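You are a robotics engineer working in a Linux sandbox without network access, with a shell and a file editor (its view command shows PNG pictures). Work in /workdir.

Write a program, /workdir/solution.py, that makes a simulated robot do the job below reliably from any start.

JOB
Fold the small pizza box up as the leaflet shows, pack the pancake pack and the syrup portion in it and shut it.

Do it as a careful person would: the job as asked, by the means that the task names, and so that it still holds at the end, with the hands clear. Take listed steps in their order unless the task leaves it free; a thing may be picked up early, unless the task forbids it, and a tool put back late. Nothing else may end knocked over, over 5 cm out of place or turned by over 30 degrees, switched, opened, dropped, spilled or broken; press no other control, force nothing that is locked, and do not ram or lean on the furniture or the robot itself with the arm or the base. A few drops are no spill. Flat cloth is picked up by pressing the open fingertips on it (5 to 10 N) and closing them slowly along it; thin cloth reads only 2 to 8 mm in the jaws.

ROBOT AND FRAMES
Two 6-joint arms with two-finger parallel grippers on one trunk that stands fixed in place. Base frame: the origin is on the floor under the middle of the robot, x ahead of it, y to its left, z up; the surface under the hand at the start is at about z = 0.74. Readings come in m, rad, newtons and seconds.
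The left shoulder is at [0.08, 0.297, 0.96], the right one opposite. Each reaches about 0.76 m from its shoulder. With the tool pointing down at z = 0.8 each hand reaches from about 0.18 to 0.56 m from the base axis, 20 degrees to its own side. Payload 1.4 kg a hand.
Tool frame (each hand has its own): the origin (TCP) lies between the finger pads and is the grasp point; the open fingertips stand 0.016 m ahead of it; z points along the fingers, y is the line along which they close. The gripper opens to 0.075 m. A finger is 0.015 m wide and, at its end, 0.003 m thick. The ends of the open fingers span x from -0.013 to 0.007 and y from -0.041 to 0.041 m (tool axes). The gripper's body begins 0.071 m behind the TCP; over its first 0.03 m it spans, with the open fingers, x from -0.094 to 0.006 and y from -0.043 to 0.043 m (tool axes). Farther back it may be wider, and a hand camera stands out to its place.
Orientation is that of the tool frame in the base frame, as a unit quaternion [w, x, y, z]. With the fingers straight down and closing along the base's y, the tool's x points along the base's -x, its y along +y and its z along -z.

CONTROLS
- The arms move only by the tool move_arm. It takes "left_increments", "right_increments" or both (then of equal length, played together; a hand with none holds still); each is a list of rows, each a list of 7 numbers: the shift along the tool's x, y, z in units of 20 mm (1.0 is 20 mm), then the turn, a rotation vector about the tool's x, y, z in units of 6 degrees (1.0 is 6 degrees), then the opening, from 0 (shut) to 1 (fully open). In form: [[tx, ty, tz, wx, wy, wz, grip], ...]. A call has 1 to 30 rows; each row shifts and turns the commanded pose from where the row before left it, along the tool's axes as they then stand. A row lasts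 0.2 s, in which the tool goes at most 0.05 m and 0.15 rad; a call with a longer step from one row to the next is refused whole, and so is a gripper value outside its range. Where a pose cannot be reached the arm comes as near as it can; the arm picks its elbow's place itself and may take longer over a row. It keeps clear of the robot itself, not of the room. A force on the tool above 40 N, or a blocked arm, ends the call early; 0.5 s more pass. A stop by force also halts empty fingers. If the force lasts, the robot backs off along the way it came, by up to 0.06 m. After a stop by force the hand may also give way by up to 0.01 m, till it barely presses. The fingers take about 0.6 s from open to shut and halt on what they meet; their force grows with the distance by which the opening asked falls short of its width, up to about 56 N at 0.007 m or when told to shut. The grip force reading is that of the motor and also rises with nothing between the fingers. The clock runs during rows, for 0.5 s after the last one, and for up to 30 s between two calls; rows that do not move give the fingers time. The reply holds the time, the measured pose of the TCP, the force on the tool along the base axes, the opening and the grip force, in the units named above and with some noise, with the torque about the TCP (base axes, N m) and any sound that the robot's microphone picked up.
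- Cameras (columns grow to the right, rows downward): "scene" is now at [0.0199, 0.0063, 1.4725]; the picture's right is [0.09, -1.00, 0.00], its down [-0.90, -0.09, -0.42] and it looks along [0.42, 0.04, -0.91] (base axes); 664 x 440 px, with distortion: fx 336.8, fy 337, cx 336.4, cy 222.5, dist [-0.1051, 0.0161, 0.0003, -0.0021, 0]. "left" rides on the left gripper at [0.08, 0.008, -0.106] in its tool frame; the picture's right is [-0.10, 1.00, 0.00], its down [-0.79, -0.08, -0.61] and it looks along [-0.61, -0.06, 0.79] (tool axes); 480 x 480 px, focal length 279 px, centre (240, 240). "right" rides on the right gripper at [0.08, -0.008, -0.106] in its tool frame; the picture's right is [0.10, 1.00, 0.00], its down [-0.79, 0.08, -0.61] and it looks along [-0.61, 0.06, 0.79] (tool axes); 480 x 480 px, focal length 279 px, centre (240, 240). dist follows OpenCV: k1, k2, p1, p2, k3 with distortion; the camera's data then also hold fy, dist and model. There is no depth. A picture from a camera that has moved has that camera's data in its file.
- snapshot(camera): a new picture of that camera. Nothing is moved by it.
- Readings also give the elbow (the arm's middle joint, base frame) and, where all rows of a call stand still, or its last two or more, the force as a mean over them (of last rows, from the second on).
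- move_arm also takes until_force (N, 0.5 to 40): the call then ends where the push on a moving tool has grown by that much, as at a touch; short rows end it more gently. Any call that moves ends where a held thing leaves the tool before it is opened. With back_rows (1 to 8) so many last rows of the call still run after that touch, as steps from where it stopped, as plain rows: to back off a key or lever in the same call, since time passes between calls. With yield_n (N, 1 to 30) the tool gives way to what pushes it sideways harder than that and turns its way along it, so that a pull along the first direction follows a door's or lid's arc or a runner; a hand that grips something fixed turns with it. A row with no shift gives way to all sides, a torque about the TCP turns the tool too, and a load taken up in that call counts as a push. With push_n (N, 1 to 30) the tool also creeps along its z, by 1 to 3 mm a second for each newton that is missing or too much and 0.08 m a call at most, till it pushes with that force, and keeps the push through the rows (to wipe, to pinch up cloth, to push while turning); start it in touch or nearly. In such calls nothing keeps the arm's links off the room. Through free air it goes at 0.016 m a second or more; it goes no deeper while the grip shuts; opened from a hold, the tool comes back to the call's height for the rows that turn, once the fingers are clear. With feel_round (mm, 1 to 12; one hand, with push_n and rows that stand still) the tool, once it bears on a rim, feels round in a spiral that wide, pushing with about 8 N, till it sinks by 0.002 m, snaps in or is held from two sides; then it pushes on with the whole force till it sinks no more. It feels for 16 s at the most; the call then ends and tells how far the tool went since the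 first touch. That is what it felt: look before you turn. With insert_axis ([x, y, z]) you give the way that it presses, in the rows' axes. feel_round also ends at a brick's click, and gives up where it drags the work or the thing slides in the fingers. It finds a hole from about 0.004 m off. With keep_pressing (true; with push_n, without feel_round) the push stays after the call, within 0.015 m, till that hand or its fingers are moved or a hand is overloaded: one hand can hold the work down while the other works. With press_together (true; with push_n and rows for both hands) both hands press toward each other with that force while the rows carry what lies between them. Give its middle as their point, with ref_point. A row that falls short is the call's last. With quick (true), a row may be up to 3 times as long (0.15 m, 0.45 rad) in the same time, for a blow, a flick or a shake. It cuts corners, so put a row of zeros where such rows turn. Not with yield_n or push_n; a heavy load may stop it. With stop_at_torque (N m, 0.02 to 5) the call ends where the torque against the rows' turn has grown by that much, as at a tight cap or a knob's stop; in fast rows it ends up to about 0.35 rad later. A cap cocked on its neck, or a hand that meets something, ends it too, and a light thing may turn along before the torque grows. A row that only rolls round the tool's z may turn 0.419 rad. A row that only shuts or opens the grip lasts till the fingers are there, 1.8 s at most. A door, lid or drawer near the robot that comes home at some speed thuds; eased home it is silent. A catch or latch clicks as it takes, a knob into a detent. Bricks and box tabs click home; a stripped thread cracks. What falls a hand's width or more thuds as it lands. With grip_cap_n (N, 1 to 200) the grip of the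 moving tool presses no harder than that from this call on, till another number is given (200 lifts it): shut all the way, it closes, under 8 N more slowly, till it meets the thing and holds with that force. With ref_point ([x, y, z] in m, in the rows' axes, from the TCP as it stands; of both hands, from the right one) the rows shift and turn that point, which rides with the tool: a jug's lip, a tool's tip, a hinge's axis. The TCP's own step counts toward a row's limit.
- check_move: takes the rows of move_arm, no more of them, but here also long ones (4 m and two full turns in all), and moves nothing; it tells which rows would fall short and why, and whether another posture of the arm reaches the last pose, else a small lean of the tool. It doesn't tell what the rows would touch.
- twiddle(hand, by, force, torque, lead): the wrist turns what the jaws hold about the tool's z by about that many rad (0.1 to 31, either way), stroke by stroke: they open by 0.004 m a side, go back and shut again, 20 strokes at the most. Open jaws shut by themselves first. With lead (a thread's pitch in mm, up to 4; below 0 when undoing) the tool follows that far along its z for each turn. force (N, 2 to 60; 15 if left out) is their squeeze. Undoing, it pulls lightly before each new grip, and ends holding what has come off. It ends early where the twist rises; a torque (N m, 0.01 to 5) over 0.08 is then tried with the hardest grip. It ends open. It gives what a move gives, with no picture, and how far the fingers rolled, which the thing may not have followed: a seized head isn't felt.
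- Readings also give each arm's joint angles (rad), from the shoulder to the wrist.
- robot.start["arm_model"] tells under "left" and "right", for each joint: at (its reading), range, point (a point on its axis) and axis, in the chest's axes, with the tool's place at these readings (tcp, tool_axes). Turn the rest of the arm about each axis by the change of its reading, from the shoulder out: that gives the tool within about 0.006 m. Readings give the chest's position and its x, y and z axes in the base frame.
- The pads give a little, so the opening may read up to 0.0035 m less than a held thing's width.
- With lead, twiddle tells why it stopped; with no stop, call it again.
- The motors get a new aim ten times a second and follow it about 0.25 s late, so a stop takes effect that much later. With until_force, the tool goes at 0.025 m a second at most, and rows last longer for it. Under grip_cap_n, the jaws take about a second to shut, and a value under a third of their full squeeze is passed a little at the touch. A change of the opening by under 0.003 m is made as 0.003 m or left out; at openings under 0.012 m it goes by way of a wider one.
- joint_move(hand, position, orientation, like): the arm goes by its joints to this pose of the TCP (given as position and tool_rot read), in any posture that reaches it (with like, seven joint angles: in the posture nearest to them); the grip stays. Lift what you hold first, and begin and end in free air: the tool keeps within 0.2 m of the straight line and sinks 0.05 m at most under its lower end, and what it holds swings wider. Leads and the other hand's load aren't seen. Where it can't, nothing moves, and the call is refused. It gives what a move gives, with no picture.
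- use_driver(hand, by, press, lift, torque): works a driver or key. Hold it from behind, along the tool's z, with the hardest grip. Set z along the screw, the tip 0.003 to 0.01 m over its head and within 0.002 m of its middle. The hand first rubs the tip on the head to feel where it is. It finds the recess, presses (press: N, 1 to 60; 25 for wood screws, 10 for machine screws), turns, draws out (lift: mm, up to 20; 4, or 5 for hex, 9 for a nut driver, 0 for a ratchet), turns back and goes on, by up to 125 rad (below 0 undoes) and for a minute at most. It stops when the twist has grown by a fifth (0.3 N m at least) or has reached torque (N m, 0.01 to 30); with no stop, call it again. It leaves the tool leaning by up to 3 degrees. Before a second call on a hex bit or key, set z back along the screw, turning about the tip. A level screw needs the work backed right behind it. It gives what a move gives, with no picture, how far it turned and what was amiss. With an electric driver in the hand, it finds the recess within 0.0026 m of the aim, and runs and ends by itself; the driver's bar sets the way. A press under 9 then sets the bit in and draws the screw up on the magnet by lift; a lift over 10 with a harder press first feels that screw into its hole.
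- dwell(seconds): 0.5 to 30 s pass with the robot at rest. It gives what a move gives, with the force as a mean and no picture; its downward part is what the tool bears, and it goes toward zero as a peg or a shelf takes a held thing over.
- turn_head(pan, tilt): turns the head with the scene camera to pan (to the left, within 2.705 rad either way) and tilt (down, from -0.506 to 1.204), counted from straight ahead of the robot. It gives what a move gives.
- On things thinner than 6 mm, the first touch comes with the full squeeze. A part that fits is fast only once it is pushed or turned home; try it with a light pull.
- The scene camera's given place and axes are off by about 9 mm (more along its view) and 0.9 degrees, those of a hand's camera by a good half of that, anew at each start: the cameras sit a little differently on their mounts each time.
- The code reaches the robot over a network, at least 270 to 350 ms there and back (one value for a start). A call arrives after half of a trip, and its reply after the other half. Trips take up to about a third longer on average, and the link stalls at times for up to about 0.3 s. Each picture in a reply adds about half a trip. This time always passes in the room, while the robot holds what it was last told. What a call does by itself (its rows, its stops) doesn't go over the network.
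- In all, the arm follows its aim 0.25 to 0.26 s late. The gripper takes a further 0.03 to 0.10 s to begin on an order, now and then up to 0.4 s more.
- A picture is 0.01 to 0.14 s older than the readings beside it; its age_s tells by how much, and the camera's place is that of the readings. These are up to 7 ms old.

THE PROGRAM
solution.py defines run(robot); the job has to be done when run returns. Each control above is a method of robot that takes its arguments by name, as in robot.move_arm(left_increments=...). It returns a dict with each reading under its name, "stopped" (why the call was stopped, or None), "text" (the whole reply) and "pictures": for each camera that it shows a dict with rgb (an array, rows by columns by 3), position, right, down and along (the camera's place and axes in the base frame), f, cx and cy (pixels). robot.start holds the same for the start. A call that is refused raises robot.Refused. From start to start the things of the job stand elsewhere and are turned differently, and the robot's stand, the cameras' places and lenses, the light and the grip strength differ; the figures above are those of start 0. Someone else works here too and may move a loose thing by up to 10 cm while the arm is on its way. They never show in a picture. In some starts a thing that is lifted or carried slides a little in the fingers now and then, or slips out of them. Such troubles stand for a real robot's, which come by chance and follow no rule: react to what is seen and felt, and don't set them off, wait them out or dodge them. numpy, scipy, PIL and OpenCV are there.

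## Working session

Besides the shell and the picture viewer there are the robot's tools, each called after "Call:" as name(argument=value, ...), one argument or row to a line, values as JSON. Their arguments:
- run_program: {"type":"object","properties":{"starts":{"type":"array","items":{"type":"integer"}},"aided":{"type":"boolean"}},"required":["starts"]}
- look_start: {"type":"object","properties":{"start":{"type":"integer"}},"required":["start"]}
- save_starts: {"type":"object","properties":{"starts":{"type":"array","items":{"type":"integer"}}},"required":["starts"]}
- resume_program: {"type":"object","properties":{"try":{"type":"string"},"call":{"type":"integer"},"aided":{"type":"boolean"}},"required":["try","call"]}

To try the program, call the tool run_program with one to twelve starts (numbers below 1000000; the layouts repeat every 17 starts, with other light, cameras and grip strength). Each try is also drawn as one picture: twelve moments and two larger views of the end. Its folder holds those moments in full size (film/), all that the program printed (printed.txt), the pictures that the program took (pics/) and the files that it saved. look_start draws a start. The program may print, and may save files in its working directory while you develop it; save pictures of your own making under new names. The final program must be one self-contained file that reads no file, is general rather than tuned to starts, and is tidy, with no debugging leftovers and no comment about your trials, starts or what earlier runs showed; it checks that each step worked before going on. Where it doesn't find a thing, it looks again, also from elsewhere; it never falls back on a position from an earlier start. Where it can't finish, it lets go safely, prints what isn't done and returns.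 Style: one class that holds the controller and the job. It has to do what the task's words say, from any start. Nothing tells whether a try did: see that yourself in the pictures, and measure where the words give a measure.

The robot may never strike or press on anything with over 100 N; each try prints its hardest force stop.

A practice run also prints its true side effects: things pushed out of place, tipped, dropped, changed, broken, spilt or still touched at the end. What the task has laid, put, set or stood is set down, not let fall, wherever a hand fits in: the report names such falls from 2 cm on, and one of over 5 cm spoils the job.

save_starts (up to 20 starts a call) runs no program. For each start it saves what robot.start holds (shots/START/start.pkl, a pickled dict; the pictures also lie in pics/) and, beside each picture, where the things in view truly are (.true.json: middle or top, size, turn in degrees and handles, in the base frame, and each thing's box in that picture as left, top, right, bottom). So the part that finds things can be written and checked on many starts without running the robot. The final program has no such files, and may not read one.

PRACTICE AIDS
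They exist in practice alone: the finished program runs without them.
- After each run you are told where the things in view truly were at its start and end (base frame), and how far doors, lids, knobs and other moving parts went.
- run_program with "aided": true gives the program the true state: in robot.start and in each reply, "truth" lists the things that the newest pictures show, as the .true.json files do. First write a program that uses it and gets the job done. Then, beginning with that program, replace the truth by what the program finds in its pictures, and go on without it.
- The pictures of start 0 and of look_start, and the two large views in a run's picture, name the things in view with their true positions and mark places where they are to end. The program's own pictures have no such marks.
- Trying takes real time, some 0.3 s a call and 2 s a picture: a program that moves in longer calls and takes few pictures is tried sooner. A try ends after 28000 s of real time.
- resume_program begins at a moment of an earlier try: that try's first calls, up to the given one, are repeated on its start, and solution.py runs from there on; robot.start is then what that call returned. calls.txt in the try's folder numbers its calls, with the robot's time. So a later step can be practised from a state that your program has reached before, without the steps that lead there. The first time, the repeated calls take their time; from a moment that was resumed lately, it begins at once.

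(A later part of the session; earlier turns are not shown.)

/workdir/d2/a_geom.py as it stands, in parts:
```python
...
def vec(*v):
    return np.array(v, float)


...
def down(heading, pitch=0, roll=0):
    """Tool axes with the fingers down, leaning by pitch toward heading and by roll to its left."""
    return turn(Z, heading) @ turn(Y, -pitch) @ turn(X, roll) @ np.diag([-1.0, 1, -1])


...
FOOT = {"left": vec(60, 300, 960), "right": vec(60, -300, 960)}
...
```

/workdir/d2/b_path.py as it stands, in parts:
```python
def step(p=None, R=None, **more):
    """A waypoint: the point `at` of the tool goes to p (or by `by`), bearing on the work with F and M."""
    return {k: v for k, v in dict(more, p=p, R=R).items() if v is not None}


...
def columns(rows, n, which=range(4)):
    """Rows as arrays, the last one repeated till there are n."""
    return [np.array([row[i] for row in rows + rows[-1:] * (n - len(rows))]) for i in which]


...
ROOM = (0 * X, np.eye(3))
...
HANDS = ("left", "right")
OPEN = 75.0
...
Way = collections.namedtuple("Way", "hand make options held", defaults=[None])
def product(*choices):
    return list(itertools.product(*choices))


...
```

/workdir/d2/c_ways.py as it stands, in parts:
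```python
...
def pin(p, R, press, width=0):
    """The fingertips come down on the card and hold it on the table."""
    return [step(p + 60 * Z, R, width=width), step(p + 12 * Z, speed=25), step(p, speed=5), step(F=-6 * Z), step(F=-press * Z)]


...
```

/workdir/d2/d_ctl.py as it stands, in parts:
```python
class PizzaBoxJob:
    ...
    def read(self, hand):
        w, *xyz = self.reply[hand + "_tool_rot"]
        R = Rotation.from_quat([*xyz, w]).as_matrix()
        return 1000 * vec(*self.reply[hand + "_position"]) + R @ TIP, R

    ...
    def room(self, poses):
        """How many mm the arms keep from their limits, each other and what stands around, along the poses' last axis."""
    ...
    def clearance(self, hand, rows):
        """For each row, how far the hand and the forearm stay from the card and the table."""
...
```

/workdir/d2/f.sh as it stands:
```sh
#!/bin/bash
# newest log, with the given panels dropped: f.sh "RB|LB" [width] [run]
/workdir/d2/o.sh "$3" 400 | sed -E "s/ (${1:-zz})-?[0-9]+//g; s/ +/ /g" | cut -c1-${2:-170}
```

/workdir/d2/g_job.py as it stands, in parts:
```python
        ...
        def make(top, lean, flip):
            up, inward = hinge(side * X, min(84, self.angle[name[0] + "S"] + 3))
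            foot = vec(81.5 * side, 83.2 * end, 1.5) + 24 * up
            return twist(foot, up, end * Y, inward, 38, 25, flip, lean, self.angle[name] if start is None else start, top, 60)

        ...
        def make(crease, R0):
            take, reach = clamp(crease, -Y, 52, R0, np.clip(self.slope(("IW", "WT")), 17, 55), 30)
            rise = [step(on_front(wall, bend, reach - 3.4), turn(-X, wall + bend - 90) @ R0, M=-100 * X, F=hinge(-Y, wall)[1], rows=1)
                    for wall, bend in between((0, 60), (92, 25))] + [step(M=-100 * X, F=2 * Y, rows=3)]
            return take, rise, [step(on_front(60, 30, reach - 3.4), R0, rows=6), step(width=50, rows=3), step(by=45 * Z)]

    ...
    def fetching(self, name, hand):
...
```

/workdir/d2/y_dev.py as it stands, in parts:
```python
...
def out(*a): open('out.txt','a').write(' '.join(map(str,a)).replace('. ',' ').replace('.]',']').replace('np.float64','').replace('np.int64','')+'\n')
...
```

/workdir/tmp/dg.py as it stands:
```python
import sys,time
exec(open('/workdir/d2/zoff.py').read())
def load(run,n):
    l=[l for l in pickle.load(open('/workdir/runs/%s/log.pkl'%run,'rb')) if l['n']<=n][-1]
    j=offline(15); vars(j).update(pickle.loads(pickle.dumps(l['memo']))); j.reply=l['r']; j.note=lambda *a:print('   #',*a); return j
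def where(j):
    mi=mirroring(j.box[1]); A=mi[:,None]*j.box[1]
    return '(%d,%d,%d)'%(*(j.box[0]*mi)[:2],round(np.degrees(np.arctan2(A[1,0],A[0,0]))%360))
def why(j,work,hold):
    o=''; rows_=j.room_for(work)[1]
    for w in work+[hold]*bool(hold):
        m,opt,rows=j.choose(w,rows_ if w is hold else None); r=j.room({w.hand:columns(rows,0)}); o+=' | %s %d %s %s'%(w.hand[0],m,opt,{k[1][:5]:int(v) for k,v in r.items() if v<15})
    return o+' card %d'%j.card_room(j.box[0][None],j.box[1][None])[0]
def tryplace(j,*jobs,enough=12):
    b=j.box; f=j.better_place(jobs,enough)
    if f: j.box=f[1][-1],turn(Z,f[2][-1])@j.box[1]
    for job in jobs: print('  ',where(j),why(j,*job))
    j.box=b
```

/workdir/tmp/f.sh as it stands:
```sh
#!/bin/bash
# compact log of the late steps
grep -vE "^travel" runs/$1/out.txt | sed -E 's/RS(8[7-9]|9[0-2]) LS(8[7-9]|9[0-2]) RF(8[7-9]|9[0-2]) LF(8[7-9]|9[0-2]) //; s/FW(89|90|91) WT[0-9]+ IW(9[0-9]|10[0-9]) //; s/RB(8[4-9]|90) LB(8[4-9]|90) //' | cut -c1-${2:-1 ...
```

```bash
cd /workdir; python3 tmp/ov.py 133_start49 446; sed -n '/^def evidence/,/^def [a-z_]*(.*):$/p;/^def possible/,$p' d2/c_vision.py | head -120
```

```text
def possible(crease, angle):
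    """Whether a crease can rest at its angle. The flap can't pass through the front wall."""
    slope = angle["BW"] + angle["LID"]
    through = crease == "FL" and np.interp(slope, (163, 176, 180), (258, 231, 205)) < slope + angle["FL"] < 258
    return LEAST.get(crease, -3) <= angle[crease] <= MOST.get(crease, 95) and not through


def settled(angle):
    """A lid that is nearly shut holds the back wall upright, which hardly shows from above."""
    slope = angle["BW"] + angle["LID"]
    return angle | dict(BW=89, LID=slope - 89) if slope > 163 else angle


def slabs(box, angle):
    return [t + SLABS[name] @ Q.T for name, (t, Q) in placements(angle, box).items()]


def rim(placed):
    """The points along the panels' edges in the room, the outward directions there, and the panels' normals."""
    return [np.concatenate(part) for part in zip(*[
        (t + EDGES[name][0] @ Q.T, EDGES[name][1] @ Q.T, np.tile(Q[:, 2], (len(EDGES[name][0]), 1))) for name, (t, Q) in placed.items()])]


def unhidden(view, placed, points):
    """Which of the points no panel hides from the camera."""
    shifts, axes = map(np.array, zip(*placed.values()))
    eye, local = ((p - shifts[:, None]) @ axes - 1.5 * Z for p in (view["p"], points))
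    share = eye[..., 2:] / (eye[..., 2:] - local[..., 2:] + 1e-9)
    hit = eye + share * (local - eye)
    between = (share[..., 0] > 0) & ((1 - share[..., 0]) * np.linalg.norm(local - eye, axis=-1) > 5)
    return ~(between & (((hit + Z) @ FENCES.swapaxes(1, 2)).max(-1) < 0)).any(0)


def outline_gaps(view, box, angle, span):
    """How many pixels farther out than expected the card's edges lie in the picture.

    On the outline this goes by where the brown ends, and in front of other card by the contrast of the cut edge.
    Returns the points, the outward directions in the picture, the gaps, which points should show on the outline,
    and a weight for each.
    """
    placed = placements(angle, box)
    middle, out, normal = rim(placed)
    sight = view["p"] - middle
    points = middle - normal * np.sign((sight * out).sum(1) * (sight * normal).sum(1))[:, None]
    pixels = project(view, points)
    across = unit(project(view, points + np.cross(normal, out)) - pixels)[:, ::-1] * (1, -1)
    across *= np.sign(((project(view, points + out) - pixels) * across).sum(1))[:, None]
    covered = pick(paint(view, slabs(box, angle)), pixels[:, None] + across[:, None] * vec(2.5, 4.5)[:, None], 1).max(1) > 0.3
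    offsets = np.arange(-span - 2, span + 2.01, 0.5)
    line = across[:, None] * offsets[:, None]
    tint, contrast = pick(view["tint"], pixels[:, None] + line), pick(view["contrast"], project(view, middle)[:, None] + line)
    profile = np.nan_to_num(np.where(covered[:, None], 0.03 * contrast[:, 2:-2], tint[:, :-4] - tint[:, 4:]))
    offsets = offsets[2:-2]
    peak = (profile * (1 - 0.3 * np.abs(offsets) / span)).argmax(1)
    height = profile[np.arange(len(profile)), peak]
    share = np.maximum(profile - height[:, None] * np.where(covered, 0.8, 0.5)[:, None], 0) * (np.abs(offsets - offsets[peak, None]) < 2.1)
    known = np.isfinite(tint[:, len(offsets) // 2 - 2:][:, :9]).all(1)
    weight = known * (height > 0.03) * np.where(covered, 0.3 * (CUT & unhidden(view, placed, middle)), 1)
    return np.where(covered[:, None], middle, points), across, share @ offsets / (share.sum(1) + 1e-9), known & ~covered, weight


def evidence(views, box, angle, crease):
def evidence(views, box, angle, crease):
    """How well the views bear out the cut edges of all that hangs on a crease."""
    """How well the views bear out the cut edges of all that hangs on a crease."""
    placed, mine = placements(angle, box), HANGS_ON[:, CREASES.index(crease)]
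    placed, mine = placements(angle, box), HANGS_ON[:, CREASES.index(crease)]
    points, out, _ = (part[mine] for part in rim(placed))
    points, out, _ = (part[mine] for part in rim(placed))
    score = 0
    score = 0
    for view in views:
    for view in views:
        contrast = np.nan_to_num(np.clip(pick(view["contrast"], project(view, points[None]))[0] - 0.9, -0.6, 1))
        contrast = np.nan_to_num(np.clip(pick(view["contrast"], project(view, points[None]))[0] - 0.9, -0.6, 1))
        grey = np.minimum(pick(view["brown"], project(view, (points - 4 * out)[None]), 0)[0], 0)
        grey = np.minimum(pick(view["brown"], project(view, (points - 4 * out)[None]), 0)[0], 0)
        score += contrast @ (CUT[mine] & unhidden(view, placed, points)) + 2 * grey.sum()
        score += contrast @ (CUT[mine] & unhidden(view, placed, points)) + 2 * grey.sum()
    return score
    return score




def misfit(view, box, angle):
def misfit(view, box, angle):
    """The brown that joins the box's picture but lies outside it, and the grey inside it, as a share of its area."""
    mask, margin = paint(view, slabs(box, angle)), np.ones((5, 5) if view["name"] == "scene" else (11, 11))
    brown = np.where(view["clutter"], 0, view["brown"])
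    labels = cv2.connectedComponents(np.uint8(brown > 0.5) | mask)[1]
    stray = np.isin(labels, labels[mask > 0]) & (cv2.dilate(mask, margin) == 0)
    return (stray.sum() + (brown[cv2.erode(mask, margin) > 0] < -0.5).sum()) / max(mask.sum(), 100 * margin.size)


def align(views, box, angle, spread, spans):
    """Fits the box's place, its crease angles and the cameras' poses to the outlines in the views.

    `spread` holds how far each may be off: under "box" and under a camera's name (mm, degrees), under a crease's
    name in degrees. Returns the box, the angles, the share of the outline that fits, and the fit's information.
    """
    sigma = [np.r_[[spread.get("box", (0, 0))[0]] * 2, np.radians([spread.get("box", (0, 0))[1]] + [spread.get(c, 0) for c in CREASES])]]
    sigma += [np.r_[[spread[v["name"]][0]] * 3, [np.radians(spread[v["name"]][1])] * 3, 0.4] for v in views]
    sigma, angle = np.concatenate(sigma) + 1e-6, dict(angle)
    moved, n = np.zeros(len(sigma)), 3 + len(CREASES)
    for span in spans:
        placed, rows, gaps, trust, seen = placements(angle, box), [], [], [], 0
        for i, view in enumerate(views):
            size = 1 if view["name"] == "scene" or len(views) == 1 else 2
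            points, across, gap, visible, weight = outline_gaps(view, box, angle, span * size)
            found = weight > 0
            points, across, local = points[found], across[found], (points[found] - view["p"]) @ view["R"]
            pull = view["f"] / local[:, 2:] * np.c_[across, -(across * local[:, :2]).sum(1) / local[:, 2]] @ view["R"].T
            J = np.zeros((len(points), len(sigma)))
            J[:, :3] = np.c_[pull[:, :2], np.cross(points - box[0], pull)[:, 2]]
            for j, crease in enumerate(CREASES):
                (t, Q), (_, point, out, _) = placed[crease], PANELS[crease]
                J[:, 3 + j] = np.cross(points - t - Q @ vec(*point, 1.5), pull) @ np.cross(Q @ out, Q[:, 2]) * HANGS_ON[found, j]
            J[:, n + 7 * i:n + 7 * i + 7] = np.c_[-pull, -np.cross(points - view["p"], pull), visible[found]]
            rows.append(J / size)
```

View /workdir/tmp/a.png

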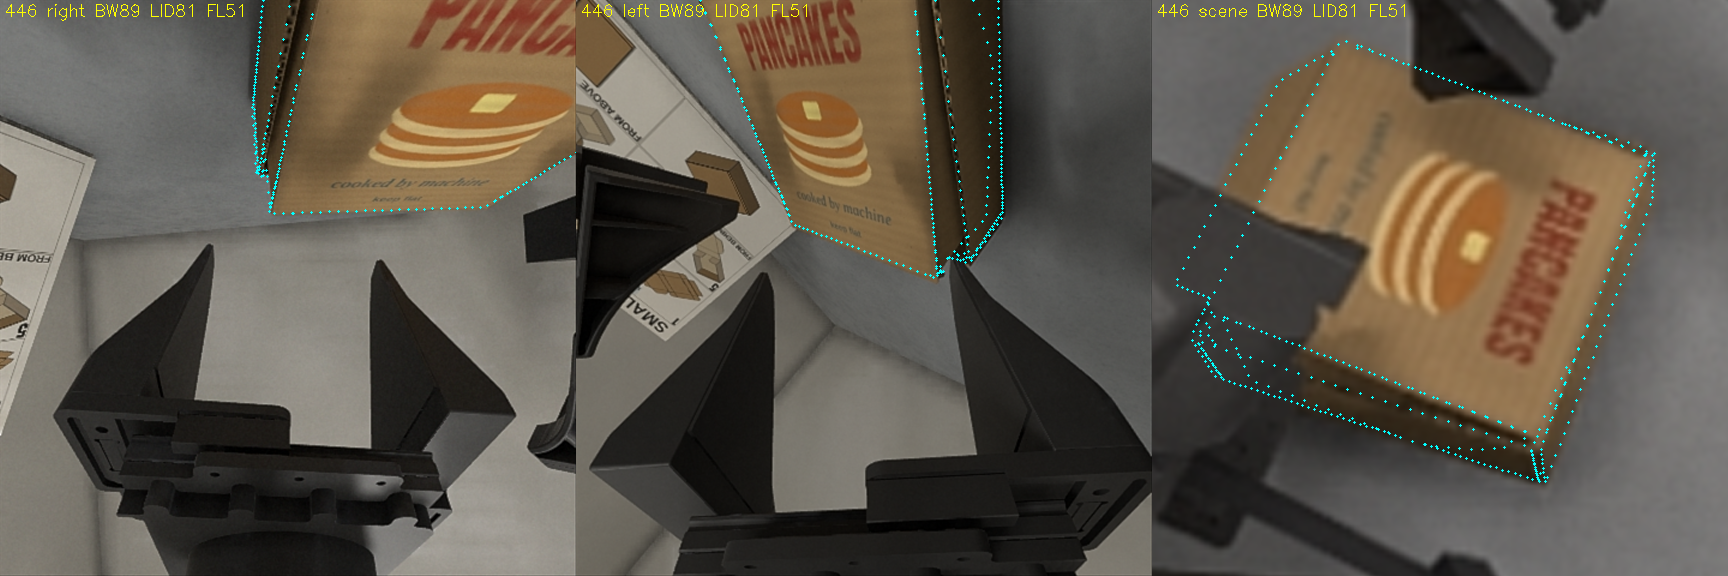

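```bash
cd /workdir; for s in 19 23 24 25 26 28; do echo == $s; tmp/f.sh 131_start$s 200 | awk '/== shutting/{p=1} p' | awk '/^wings/{n++} n>=4' | grep -v see | head -6 | tail -4 | cut -c1-170; done
cat > tmp/t1.py <<'E'
exec(open('/workdir/tmp/dg.py').read())
j=load('133_start44',422); print(where(j), j.angle['BW'], j.angle['FL'])
name='syrup portion'; j.wanted=name
for hand in HANDS:
    j.aim[hand]=j.rows(hand,[step(vec(270, 420*np.sign(FOOT[hand][1]), 960), down(30*np.sign(FOOT[hand][1]), 5), width=OPEN)],ROOM)[0]
way=j.fetching(name,'right'); out=[]
for o in way.options:
    rows=j.rows('right',sum(way.make(*o),[])); room=min(j.room({'right':columns(rows,0)}).values())
    c=j.clearance('right',j.rows('right',way.make(*o)[0][:2])).min(); out.append((round(room),round(c),o))
print(sorted(out,key=lambda t:-min(t[0],t[1]))[:8]); print(sorted(out,key=lambda t:-t[0])[:4])
j=load('133_start40',486); print(where(j))
for hand in HANDS:
  for h in (-90,90):
    way = Way(hand, lambda pitch: [pin(vec(0, -74, 56), down(h, pitch), 11)], product((0, -8, 8,16,-16)))
    print(h,why(j,[way],None))
E
python3 tmp/t1.py; grep -n "BERTHS\b" d2/a_geom.py; sed -n '/^def down/,/^$/p' d2/*.py | head -12
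```

```text
== 19
lip[493] l[0 -70 96] e[0 0 2] F[-1 -1 -1] w75/0 | box[371 105] y167 BW90 LID75 RW87 LW88 FL57  
shut[494] r[-1 91 30] e[-1 -2 2] F[1 -5 1] w75/0 l[0 -56 69] e[0 -10 10] F[-1 7 -10] w60/2 r[-3 0 1] | box[371 107] y167 BW90 LID83 RW88 LW88 FL60  
shut[495] r[-1 93 28] e[-1 0 0] F[1 0 0] w75/0 l[-2 -62 64] e[-2 -6 4] F[-2 2 -4] w75/0 | box[371 107] y167 BW90 LID86 RW88 LW88 FL37  
shut[496] r[2 132 85] e[2 -1 -3] F[1 -1 0] w75/0 l[0 -59 108] e[0 -3 -3] F[0 -1 0] w75/0 | box[371 107] y167 BW89 LID86 RW88 LW88 FL44  
== 23
lip[566] l[2 -68 96] e[2 2 2] F[-4 0 -1] w75/0 | box[466 42] y152 BW90 LID76 RW87 LW87 FL62  
shut[567] r[1 89 31] e[1 -4 3] F[0 -6 -1] w75/0 l[4 -53 70] e[4 -8 12] F[-5 5 -6] w60/2 | box[468 45] y152 BW90 LID83 RW88 LW87 FL56  
  # MISHAP the lid has caught
press[579] l[3 -79 54] e[3 -5 -2] F[2 0 -9] | box[476 60] y152 BW90 LID88 RW88 LW88 FL9  
== 24
lip[499] l[0 -68 95] e[0 2 1] F[-1 0 0] w75/0 | box[365 122] y169 BW90 LID74 RW87 LW87 FL51  
shut[500] r[1 90 31] e[1 -3 3] F[0 -5 0] w75/0 l[0 -52 72] e[0 -6 14] F[-4 7 -14] w60/3 | box[366 123] y169 BW90 LID75 RW87 LW87 FL82  
  # MISHAP the lid has caught
stop[514] r[2 95 31] e[2 0 3] F[0 -1 0] w75/0 | box[365 125] y169 BW85 LID70 RW87 LW87 FL52  
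== 25
lip[434] l[0 -69 95] e[0 1 2] F[0 0 -1] w75/0 | box[401 84] y171 BW90 LID76 RW88 LW88 FL62  
shut[435] r[-1 89 28] e[-1 -4 0] F[0 -6 0] w75/0 l[0 -55 68] e[0 -10 10] F[-2 8 -9] w60/3 r[-3 0 1] | box[402 86] y171 BW90 LID84 RW88 LW88 FL56  
shut[436] r[-2 92 26] e[-2 -1 -2] F[0 0 0] w75/0 l[2 -59 64] e[2 -3 3] F[-1 1 -3] w75/0 | box[402 86] y171 BW90 LID85 RW88 LW88 FL44  
shut[437] r[2 133 81] e[2 0 -7] F[-1 0 0] w75/0 l[2 -57 108] e[2 -1 -3] F[0 -1 0] w75/0 | box[402 86] y171 BW90 LID85 RW88 LW88 FL49  
== 26
lip[423] l[0 -71 94] e[0 -1 0] F[-2 0 0] w75/0 | box[422 106] y163 BW90 LID75 RW87 LW87 FL62  
shut[424] r[-2 89 32] e[-2 -4 4] F[0 -5 0] w75/0 l[1 -54 69] e[1 -8 11] F[-3 6 -8] w60/2 | box[423 107] y163 BW90 LID82 RW88 LW87 FL63  
shut[425] r[-1 93 30] e[-1 0 2] F[0 0 0] w75/0 l[0 -61 63] e[0 -5 2] F[0 2 -4] w75/0 | box[423 107] y163 BW90 LID86 RW88 LW87 FL37  
shut[426] r[-1 132 88] e[-1 -1 0] F[0 0 1] w75/0 l[3 -60 107] e[3 -4 -4] F[2 0 1] w75/0 | box[423 107] y163 BW90 LID85 RW88 LW87 FL46  
== 28
lip[430] r[0 -69 97] e[0 1 3] F[1 0 -1] w75/0 | box[384 -106] y10 LS89 RS89 LF90 RF90 LB90 RB90 BW90 LID74 LW87 RW87 FL56  
shut[431] l[-2 90 28] e[-2 -3 0] F[0 -5 -1] w75/0 r[-2 -56 73] e[-2 -10 15] F[-3 7 -13] w61/4 | box[385 -109] y10 LS89 RS89 LF90 RF90 LB90 RB90 BW90 LID75 LW87 RW87 FL81 
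  # MISHAP the lid has caught
reopen[443] r[1 -134 103] e[1 1 2] F[-2 -1 -1] | box[380 -84] y12 LS89 RS89 LF90 RF90 LB89 RB89 BW84 LID67 LW87 RW87 FL57  
(408,106,174) 20.536625992139076 64.83908785707638
[(-1, 30, (-20, 270, 0)), (-1, 18, (-20, 315, 0)), (-6, 30, (-10, 270, 0)), (-6, 17, (-10, 315, 0)), (-6, -10, (-10, 45, 0)), (-1, -10, (-20, 90, 0)), (-1, -11, (-20, 0, 0)), (-6, -12, (-10, 0, 0))]
[(-1, -11, (-20, 0, 0)), (-1, -14, (-20, 45, 0)), (-1, -10, (-20, 90, 0)), (-1, -27, (-20, 135, 0))]
(497,26,147)
-90  | l -4 (16,) {'reach': -4, 'joint': -3, 'force': 4} card 90
90  | l 18 (-16,) {} card 90
-90  | r -208 (16,) {'reach': -208} card 90
90  | r -118 (-16,) {'joint': -118, 'force': -110} card 90
def down(heading, pitch=0, roll=0):
    """Tool axes with the fingers down, leaning by pitch toward heading and by roll to its left."""
    return turn(Z, heading) @ turn(Y, -pitch) @ turn(X, roll) @ np.diag([-1.0, 1, -1])
```

```bash
cd /workdir; cp -r d2 d2_bak20; cat tmp/ed.py; cat d2/e2.py d2/e4.py d2/x.sh; cat d2/y_dev.py; cat d2/b_path.py
```

```text
def sub(f,a,b,n=1):
    s=open('/workdir/d2/'+f).read(); assert s.count(a)>=1,(f,a); assert n==0 or s.count(a)==n,(f,a,s.count(a)); open('/workdir/d2/'+f,'w').write(s.replace(a,b))
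def between(f,a,b,new):
    s=open('/workdir/d2/'+f).read(); i=s.index(a); k=s.index(b,i+1) if b else len(s); open('/workdir/d2/'+f,'w').write(s[:i]+new+s[k:])
def experiment(j):
    j.resume(*RES); j.angle.update(PRE); j.let_go(); j.take_stock()
    for s in j.steps()[FROM:]: j.attempt(*s)
def experiment(j):
    j.resume(*RES)
    j.place(([j.seating()], j.tray_hold()))
    clicked = j.seat_tabs()
    j.free_tray(); j.note('clicked',clicked)
    j.angle.update(LOCKED if clicked else FRONT_SHAPES[2])
    j.see(**{name: j.angle[name] for name in ("FW", "RB", "LB")})
    j.locked = j.angle["FW"] > 80
    if j.locked:
        j.angle.update(LOCKED)
        for s in j.steps()[FROM:]: j.attempt(*s)
#!/bin/bash
# x.sh eN run call from : build an experiment that resumes there
cd /workdir; cat d2/[a-y]_*.py d2/$1.py > solution.py; echo "RES=('$2',$3); FROM=${4:-0}; PRE=dict($5)" >> solution.py; python3 -c "import ast;ast.parse(open('solution.py').read())"

import pickle,time
np.set_printoptions(precision=0,suppress=True,linewidth=200)
SHORT={'right side':'RS','left side':'LS','right front ear':'RF','left front ear':'LF','right back ear':'RB','left back ear':'LB','front wall':'FW','wall top':'WT','inner wall':'IW','back wall':'BW','lid':'LID','right lid wing':'RW','left lid wing':'LW','lid flap':'FL'}
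def out(*a): open('out.txt','a').write(' '.join(map(str,a)).replace('. ',' ').replace('.]',']').replace('np.float64','').replace('np.int64','')+'\n')
def I(v): return '['+' '.join(str(int(round(x))) for x in v)+']'
QUIET=True
CAMS=('scene','left','right')
class Dev(PizzaBoxJob):
    def __init__(s,robot):
        s.logs=[]; s.T={k:0 for k in SHORT.values()}; s.tr={}; s.ncall=0; s.fresh=set(); s.front,s.back=HANDS
        class Rb:
            start=robot.start if len(robot.start.get('pictures',()))==3 else pickle.load(open('/workdir/shots/15/start.pkl','rb')); Refused=robot.Refused
            def __getattr__(_,k):
                def f(**a):
                    r=getattr(robot,k)(**a); s.ncall+=1; s.absorb(r); s.last=r; return r
                return f
        s.absorb(robot.start)
        PizzaBoxJob.__init__(s,Rb())
    def absorb(s,r):
        s.fresh=set()
        for t in r.get('truth') or []:
            n=t['name'].replace('small pizza box ',''); s.tr[n]=t; s.fresh.add(SHORT.get(n,n))
            if n in SHORT: s.T[SHORT[n]]=t['now']
    def trueangles(s):
        sw={'RS':'LS','RF':'LF','RB':'LB','RW':'LW'}; sw.update({v:k for k,v in sw.items()})
        return dict(s.T) if s.front=='left' else {sw.get(k,k):v for k,v in s.T.items()}
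    def truebox(s):
        t=s.tr['small pizza box']; return vec(t['centre'][0]*1000,t['centre'][1]*1000,TABLE),turn(Z,t['yaw'])*(1 if s.front=='left' else vec(-1,1,1))
    def memo(s): return pickle.loads(pickle.dumps({k:v for k,v in vars(s).items() if k not in('robot','logs','reply','last') and not callable(v)}))
    def look(s,name):
        v=PizzaBoxJob.look(s,name)
        s.logs.append(dict(cam=name,n=s.ncall,pic=s.last['pictures'][name],r={k:x for k,x in s.reply.items() if k not in('pictures','truth','arm_model','text')},memo=s.memo()))
        return v
    def calibrate(s,views):
        PizzaBoxJob.calibrate(s,views)
        if not s.tr: return
        c,C=s.truebox(); Q=s.box[1]@C.T; s.gauge=(s.box[0]-Q@c,Q); out('gauge',I(s.box[0]-c),'chi2 %.1f'%(s.debug**2).mean(),len(views))
    def mapped(s,p,R): return s.gauge[0]+s.gauge[1]@p,s.gauge[1]@R
    def truething(s,n): t=s.tr[n]; return s.mapped(vec(t['centre'][0]*1000,t['centre'][1]*1000,TABLE),turn(Z,t['yaw']))
    def see(s,least=.62,**guess):
        s.angle.update(guess); s.worked.update(guess); s.guess=guess; k=len(s.logs); was=s.box[0]
        try: views=PizzaBoxJob.see(s,least,**guess)
        except Mishap: out('   see[%d]'%s.ncall,s.state(),'sh%.2f'%s.share,'ERR lost'); raise
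        fr=set().union(*[l['memo']['fresh'] for l in s.logs[k:]]); s.logs.append(dict(n=s.ncall,memo=s.memo(),r=s.logs[-1]['r'],seen=1)); bad=''
        if s.tr:
            if s.front!='left': fr={ {'R':'L','L':'R'}[k[0]]+k[1] if k in('RS','LS','RF','LF','RB','LB','RW','LW') else k for k in fr}
            box=s.mapped(*s.truebox()); A=s.trueangles(); d=(s.box[0]-box[0])@box[1]; Q=box[1].T@s.box[1]; dy=np.degrees(np.arctan2(Q[1,0],Q[0,0]))
            e={k:s.angle[k]-A[k] for k in A if k in fr}
            if 'IW' in e: e['IW']+=s.angle['WT']-A['WT']
            e.pop('WT',0); bad=' '.join('%s%+d'%kv for kv in e.items() if abs(kv[1])>5)
            if 'small pizza box' in fr and (np.abs(d).max()>3 or abs(dy)>1.2): bad+=' d%s y%.1f'%(I(d[:2]),dy)
            for n in s.things:
                d=np.linalg.norm(s.things[n][0]-s.truething(n)[0])
                if n in fr and d>12: bad+=' %s%d'%(n[:3],d)
        if np.linalg.norm(was-s.box[0])>12: bad+=' MOVED%d'%np.linalg.norm(was-s.box[0])
        if guess or bad or s.share<.8: out('   see[%d]'%s.ncall,s.state() if s.tr else ' '.join('%s%.0f'%(k,v) for k,v in s.angle.items() if abs(v)>3),'sh%.2f'%s.share,'ERR '+bad if bad else '')
        return views
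    def spot(s,name,view,pose,reach,in_box=False):
        r=PizzaBoxJob.spot(s,name,view,pose,reach,in_box)
        if reach!=130: s.spots=getattr(s,'spots',[])+['%s%s%.2f'%(view['name'][0],'B' if in_box else 'T',r[0])]
        return r
    def find(s,name,views):
        s.spots=[]; PizzaBoxJob.find(s,name,views); p=s.goods()[name][0]
        out('  # inbox' if name in s.packed else '  # found',name[:3],I((p-s.box[0])@s.box[1]),' '.join(s.spots),'err%d'%np.linalg.norm(p-s.truething(name)[0]) if name in s.tr and hasattr(s,'gauge') else '')
    def state(s):
        t=s.tr.get('small pizza box')
        if not t: return ''
        return 'box%s y%.0f%s '%(I(s.truebox()[0][:2]),t['yaw'],' t%s z%s'%(t['tilt'],t['centre'][2]) if t['tilt'] else '')+' '.join('%s%.0f'%(k,v) for k,v in s.trueangles().items() if abs(v)>1.9)
    def note(s,*a): out('  #',*a)
    def audit(s,rows):
        m=s.margins(rows); bad={('%s %s'%(k[0][0],k[1]) if k!='arms' else k):int(v) for k,v in m.items() if v<5}
        if bad: out('  tight',bad)
    def show(s,rows,tag,halted):
        r=s.reply; s.logs.append(dict(tag=tag,n=s.ncall,memo=s.memo(),r={k:v for k,v in r.items() if k not in('pictures','truth','text')}))
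        if tag in('','travel') and not halted and 'heard' not in r: return
        o='%s[%d]'%(tag,s.ncall); c,B=s.box
        for h in rows:
            p,R=s.pose(h); o+=' %s%s e%s F%s'%(h[0],I((p-c)@B),I((p-s.aim[h][0])@B),I(-vec(*r[h+'_ft_force'])@B))
            if s.width(h)>.5: o+=' w%.0f/%.0f'%(s.width(h),r[h+'_finger_force'])
            e=np.degrees(logm(R@s.aim[h][1].T))@B
            if abs(e).max()>2.5: o+=' r'+I(e)
        ex=[(k[:25],str(r[k])[:70]) for k in r if k not in s.robot.start and not any(w in k for w in('allow','mean','so far','truth','stopped'))]
        out(o,'|',s.state(),ex or '',(r['stopped'] or '')[:70])
    def resume(s,run,n):
        import glob
        l=[l for l in pickle.load(open(sorted(glob.glob('/workdir/runs/%s*/log.pkl'%run),key=len)[0],'rb')) if l['n']<=n][-1]
        vars(s).update(l['memo']); s.worked=l['memo'].get('worked') or {k for k,v in s.angle.items() if abs(v)>2.5}; s.calibrated=True; s.locked=bool(s.locked); s.shut=False; s.angle={k:float(v) for k,v in s.angle.items()}; s.inset=l['memo'].get('inset',19); s.nip=l['memo'].get('nip',0); s.clicks=getattr(s,'clicks',0); s.wanted=getattr(s,'wanted',None); s.ncall=n; s.reply=l['r']
    def save(s): pickle.dump(s.logs,open('log.pkl','wb'))
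def run(robot):
    j=Dev(robot); t=time.time()
    try: experiment(j)
    except Unfinished as e: out('UNFINISHED',e)
    except Exception: import traceback; out(''.join(traceback.format_exc().splitlines(True)[-9:]))
    finally: out('END robot %.0f s, real %.0f s, cpu %.0f s, calls %d'%(j.reply['time_s'],time.time()-t,time.process_time(),j.ncall)); j.save()
    if QUIET:
        try: j.show=j.audit=j.note=lambda *a:0; j.let_go(); robot.turn_head(pan=2.5,tilt=-.4)
        except Exception: pass

def step(p=None, R=None, **more):
    """A waypoint: the point `at` of the tool goes to p (or by `by`), bearing on the work with F and M."""
    return {k: v for k, v in dict(more, p=p, R=R).items() if v is not None}


def mirroring(axes):
    return vec(1, np.sign(np.linalg.det(axes)), 1)


def sample(start, steps, frame):
    """Rows (fingertip place, axes, wrench, opening) in the room for waypoints in a frame, which may be a mirrored one."""
    origin, axes = frame
    p, R, wrench, width = start
    rows, mirror = [], mirroring(axes)
    for s in steps:
        at = mirror * s.get("at", 0)
        R1 = axes @ s["R"] * mirror if "R" in s else R
        a = p + R @ at
        b = origin + axes @ s["p"] if "p" in s else a + axes @ s.get("by", 0 * X)
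        force = axes @ s.get("F", 0 * X)
        wrench1 = np.r_[force, np.cross(R1 @ at, force) + mirror[1] * axes @ s.get("M", 0 * X)]
        width, spin = s.get("width", width), logm(R.T @ R1)
        n = s.get("rows") or int(np.ceil(max(1, np.linalg.norm(b - a) / s.get("speed", 40), np.linalg.norm(spin) / 0.12,
                                             np.linalg.norm(force - wrench[:3]) / 4)))
        share = np.arange(1, n + 1)[:, None] / n
        for u, Q in zip(share, R @ expm(share * spin)):
            rows.append((a + (b - a) * u - Q @ at, Q, wrench + (wrench1 - wrench) * u, width))
        p, R, wrench, width = rows[-1]
    return rows


def columns(rows, n, which=range(4)):
    """Rows as arrays, the last one repeated till there are n."""
    return [np.array([row[i] for row in rows + rows[-1:] * (n - len(rows))]) for i in which]


def extremes(rows, n=9):
    """The few rows that differ most from each other."""
    marks = np.array([np.r_[p, 200 * R[:, 2], 100 * R[:, 1], 5 * wrench[:3]] for p, R, wrench, _ in rows])
    chosen, gaps = [], np.linalg.norm(marks - marks.mean(0), axis=1)
    for _ in range(min(n, len(rows))):
        chosen.append(gaps.argmax())
        gaps = np.linalg.norm(marks[:, None] - marks[chosen], axis=2).min(1)
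    return [rows[i] for i in chosen]


def hinge(out, angle):
    """Direction along a panel that has risen by angle from pointing `out`, and its upper face's normal."""
    c, s = np.cos(np.radians(angle)), np.sin(np.radians(angle))
    return out * c + Z * s, Z * c - out * s


ROOM = (0 * X, np.eye(3))
TABLE_TOP = (vec(420, 0, TABLE), np.eye(3))
HANDS = ("left", "right")
OPEN = 75.0
TRAY_GRIP, SOFT_GRIP = 20, 5  # newtons
# The sides from which a hand's camera is aimed at things: swing, pitch and roll.
VIEWPOINTS = (0, 10, 0), (60, 10, 0), (35, 28, -25), (0, 10, -35), (-60, 10, 0), (-35, 28, 25), (0, 10, 35), (0, -15, 0), (0, 35, 0)
INSET = 19  # how far inside a crease a finger pins the card
NIPS = (13, 20), (13, 24), (21, 20)  # the squeeze and the press with which an edge is prised up, one after the other till it rises
AJAR = 18  # how far the lid may lean over the tray before its spring would slide the box


# A manoeuvre: the hand that does it, a function that gives the parts of its path, that function's choices of arguments,
# and how many of the parts are done while the other hand holds the box (None for all).
Way = collections.namedtuple("Way", "hand make options held", defaults=[None])


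def product(*choices):
    return list(itertools.product(*choices))


class Mishap(Exception):
    """A step went wrong and may be tried again."""


class Unfinished(Exception):
    """The job cannot go on."""
```

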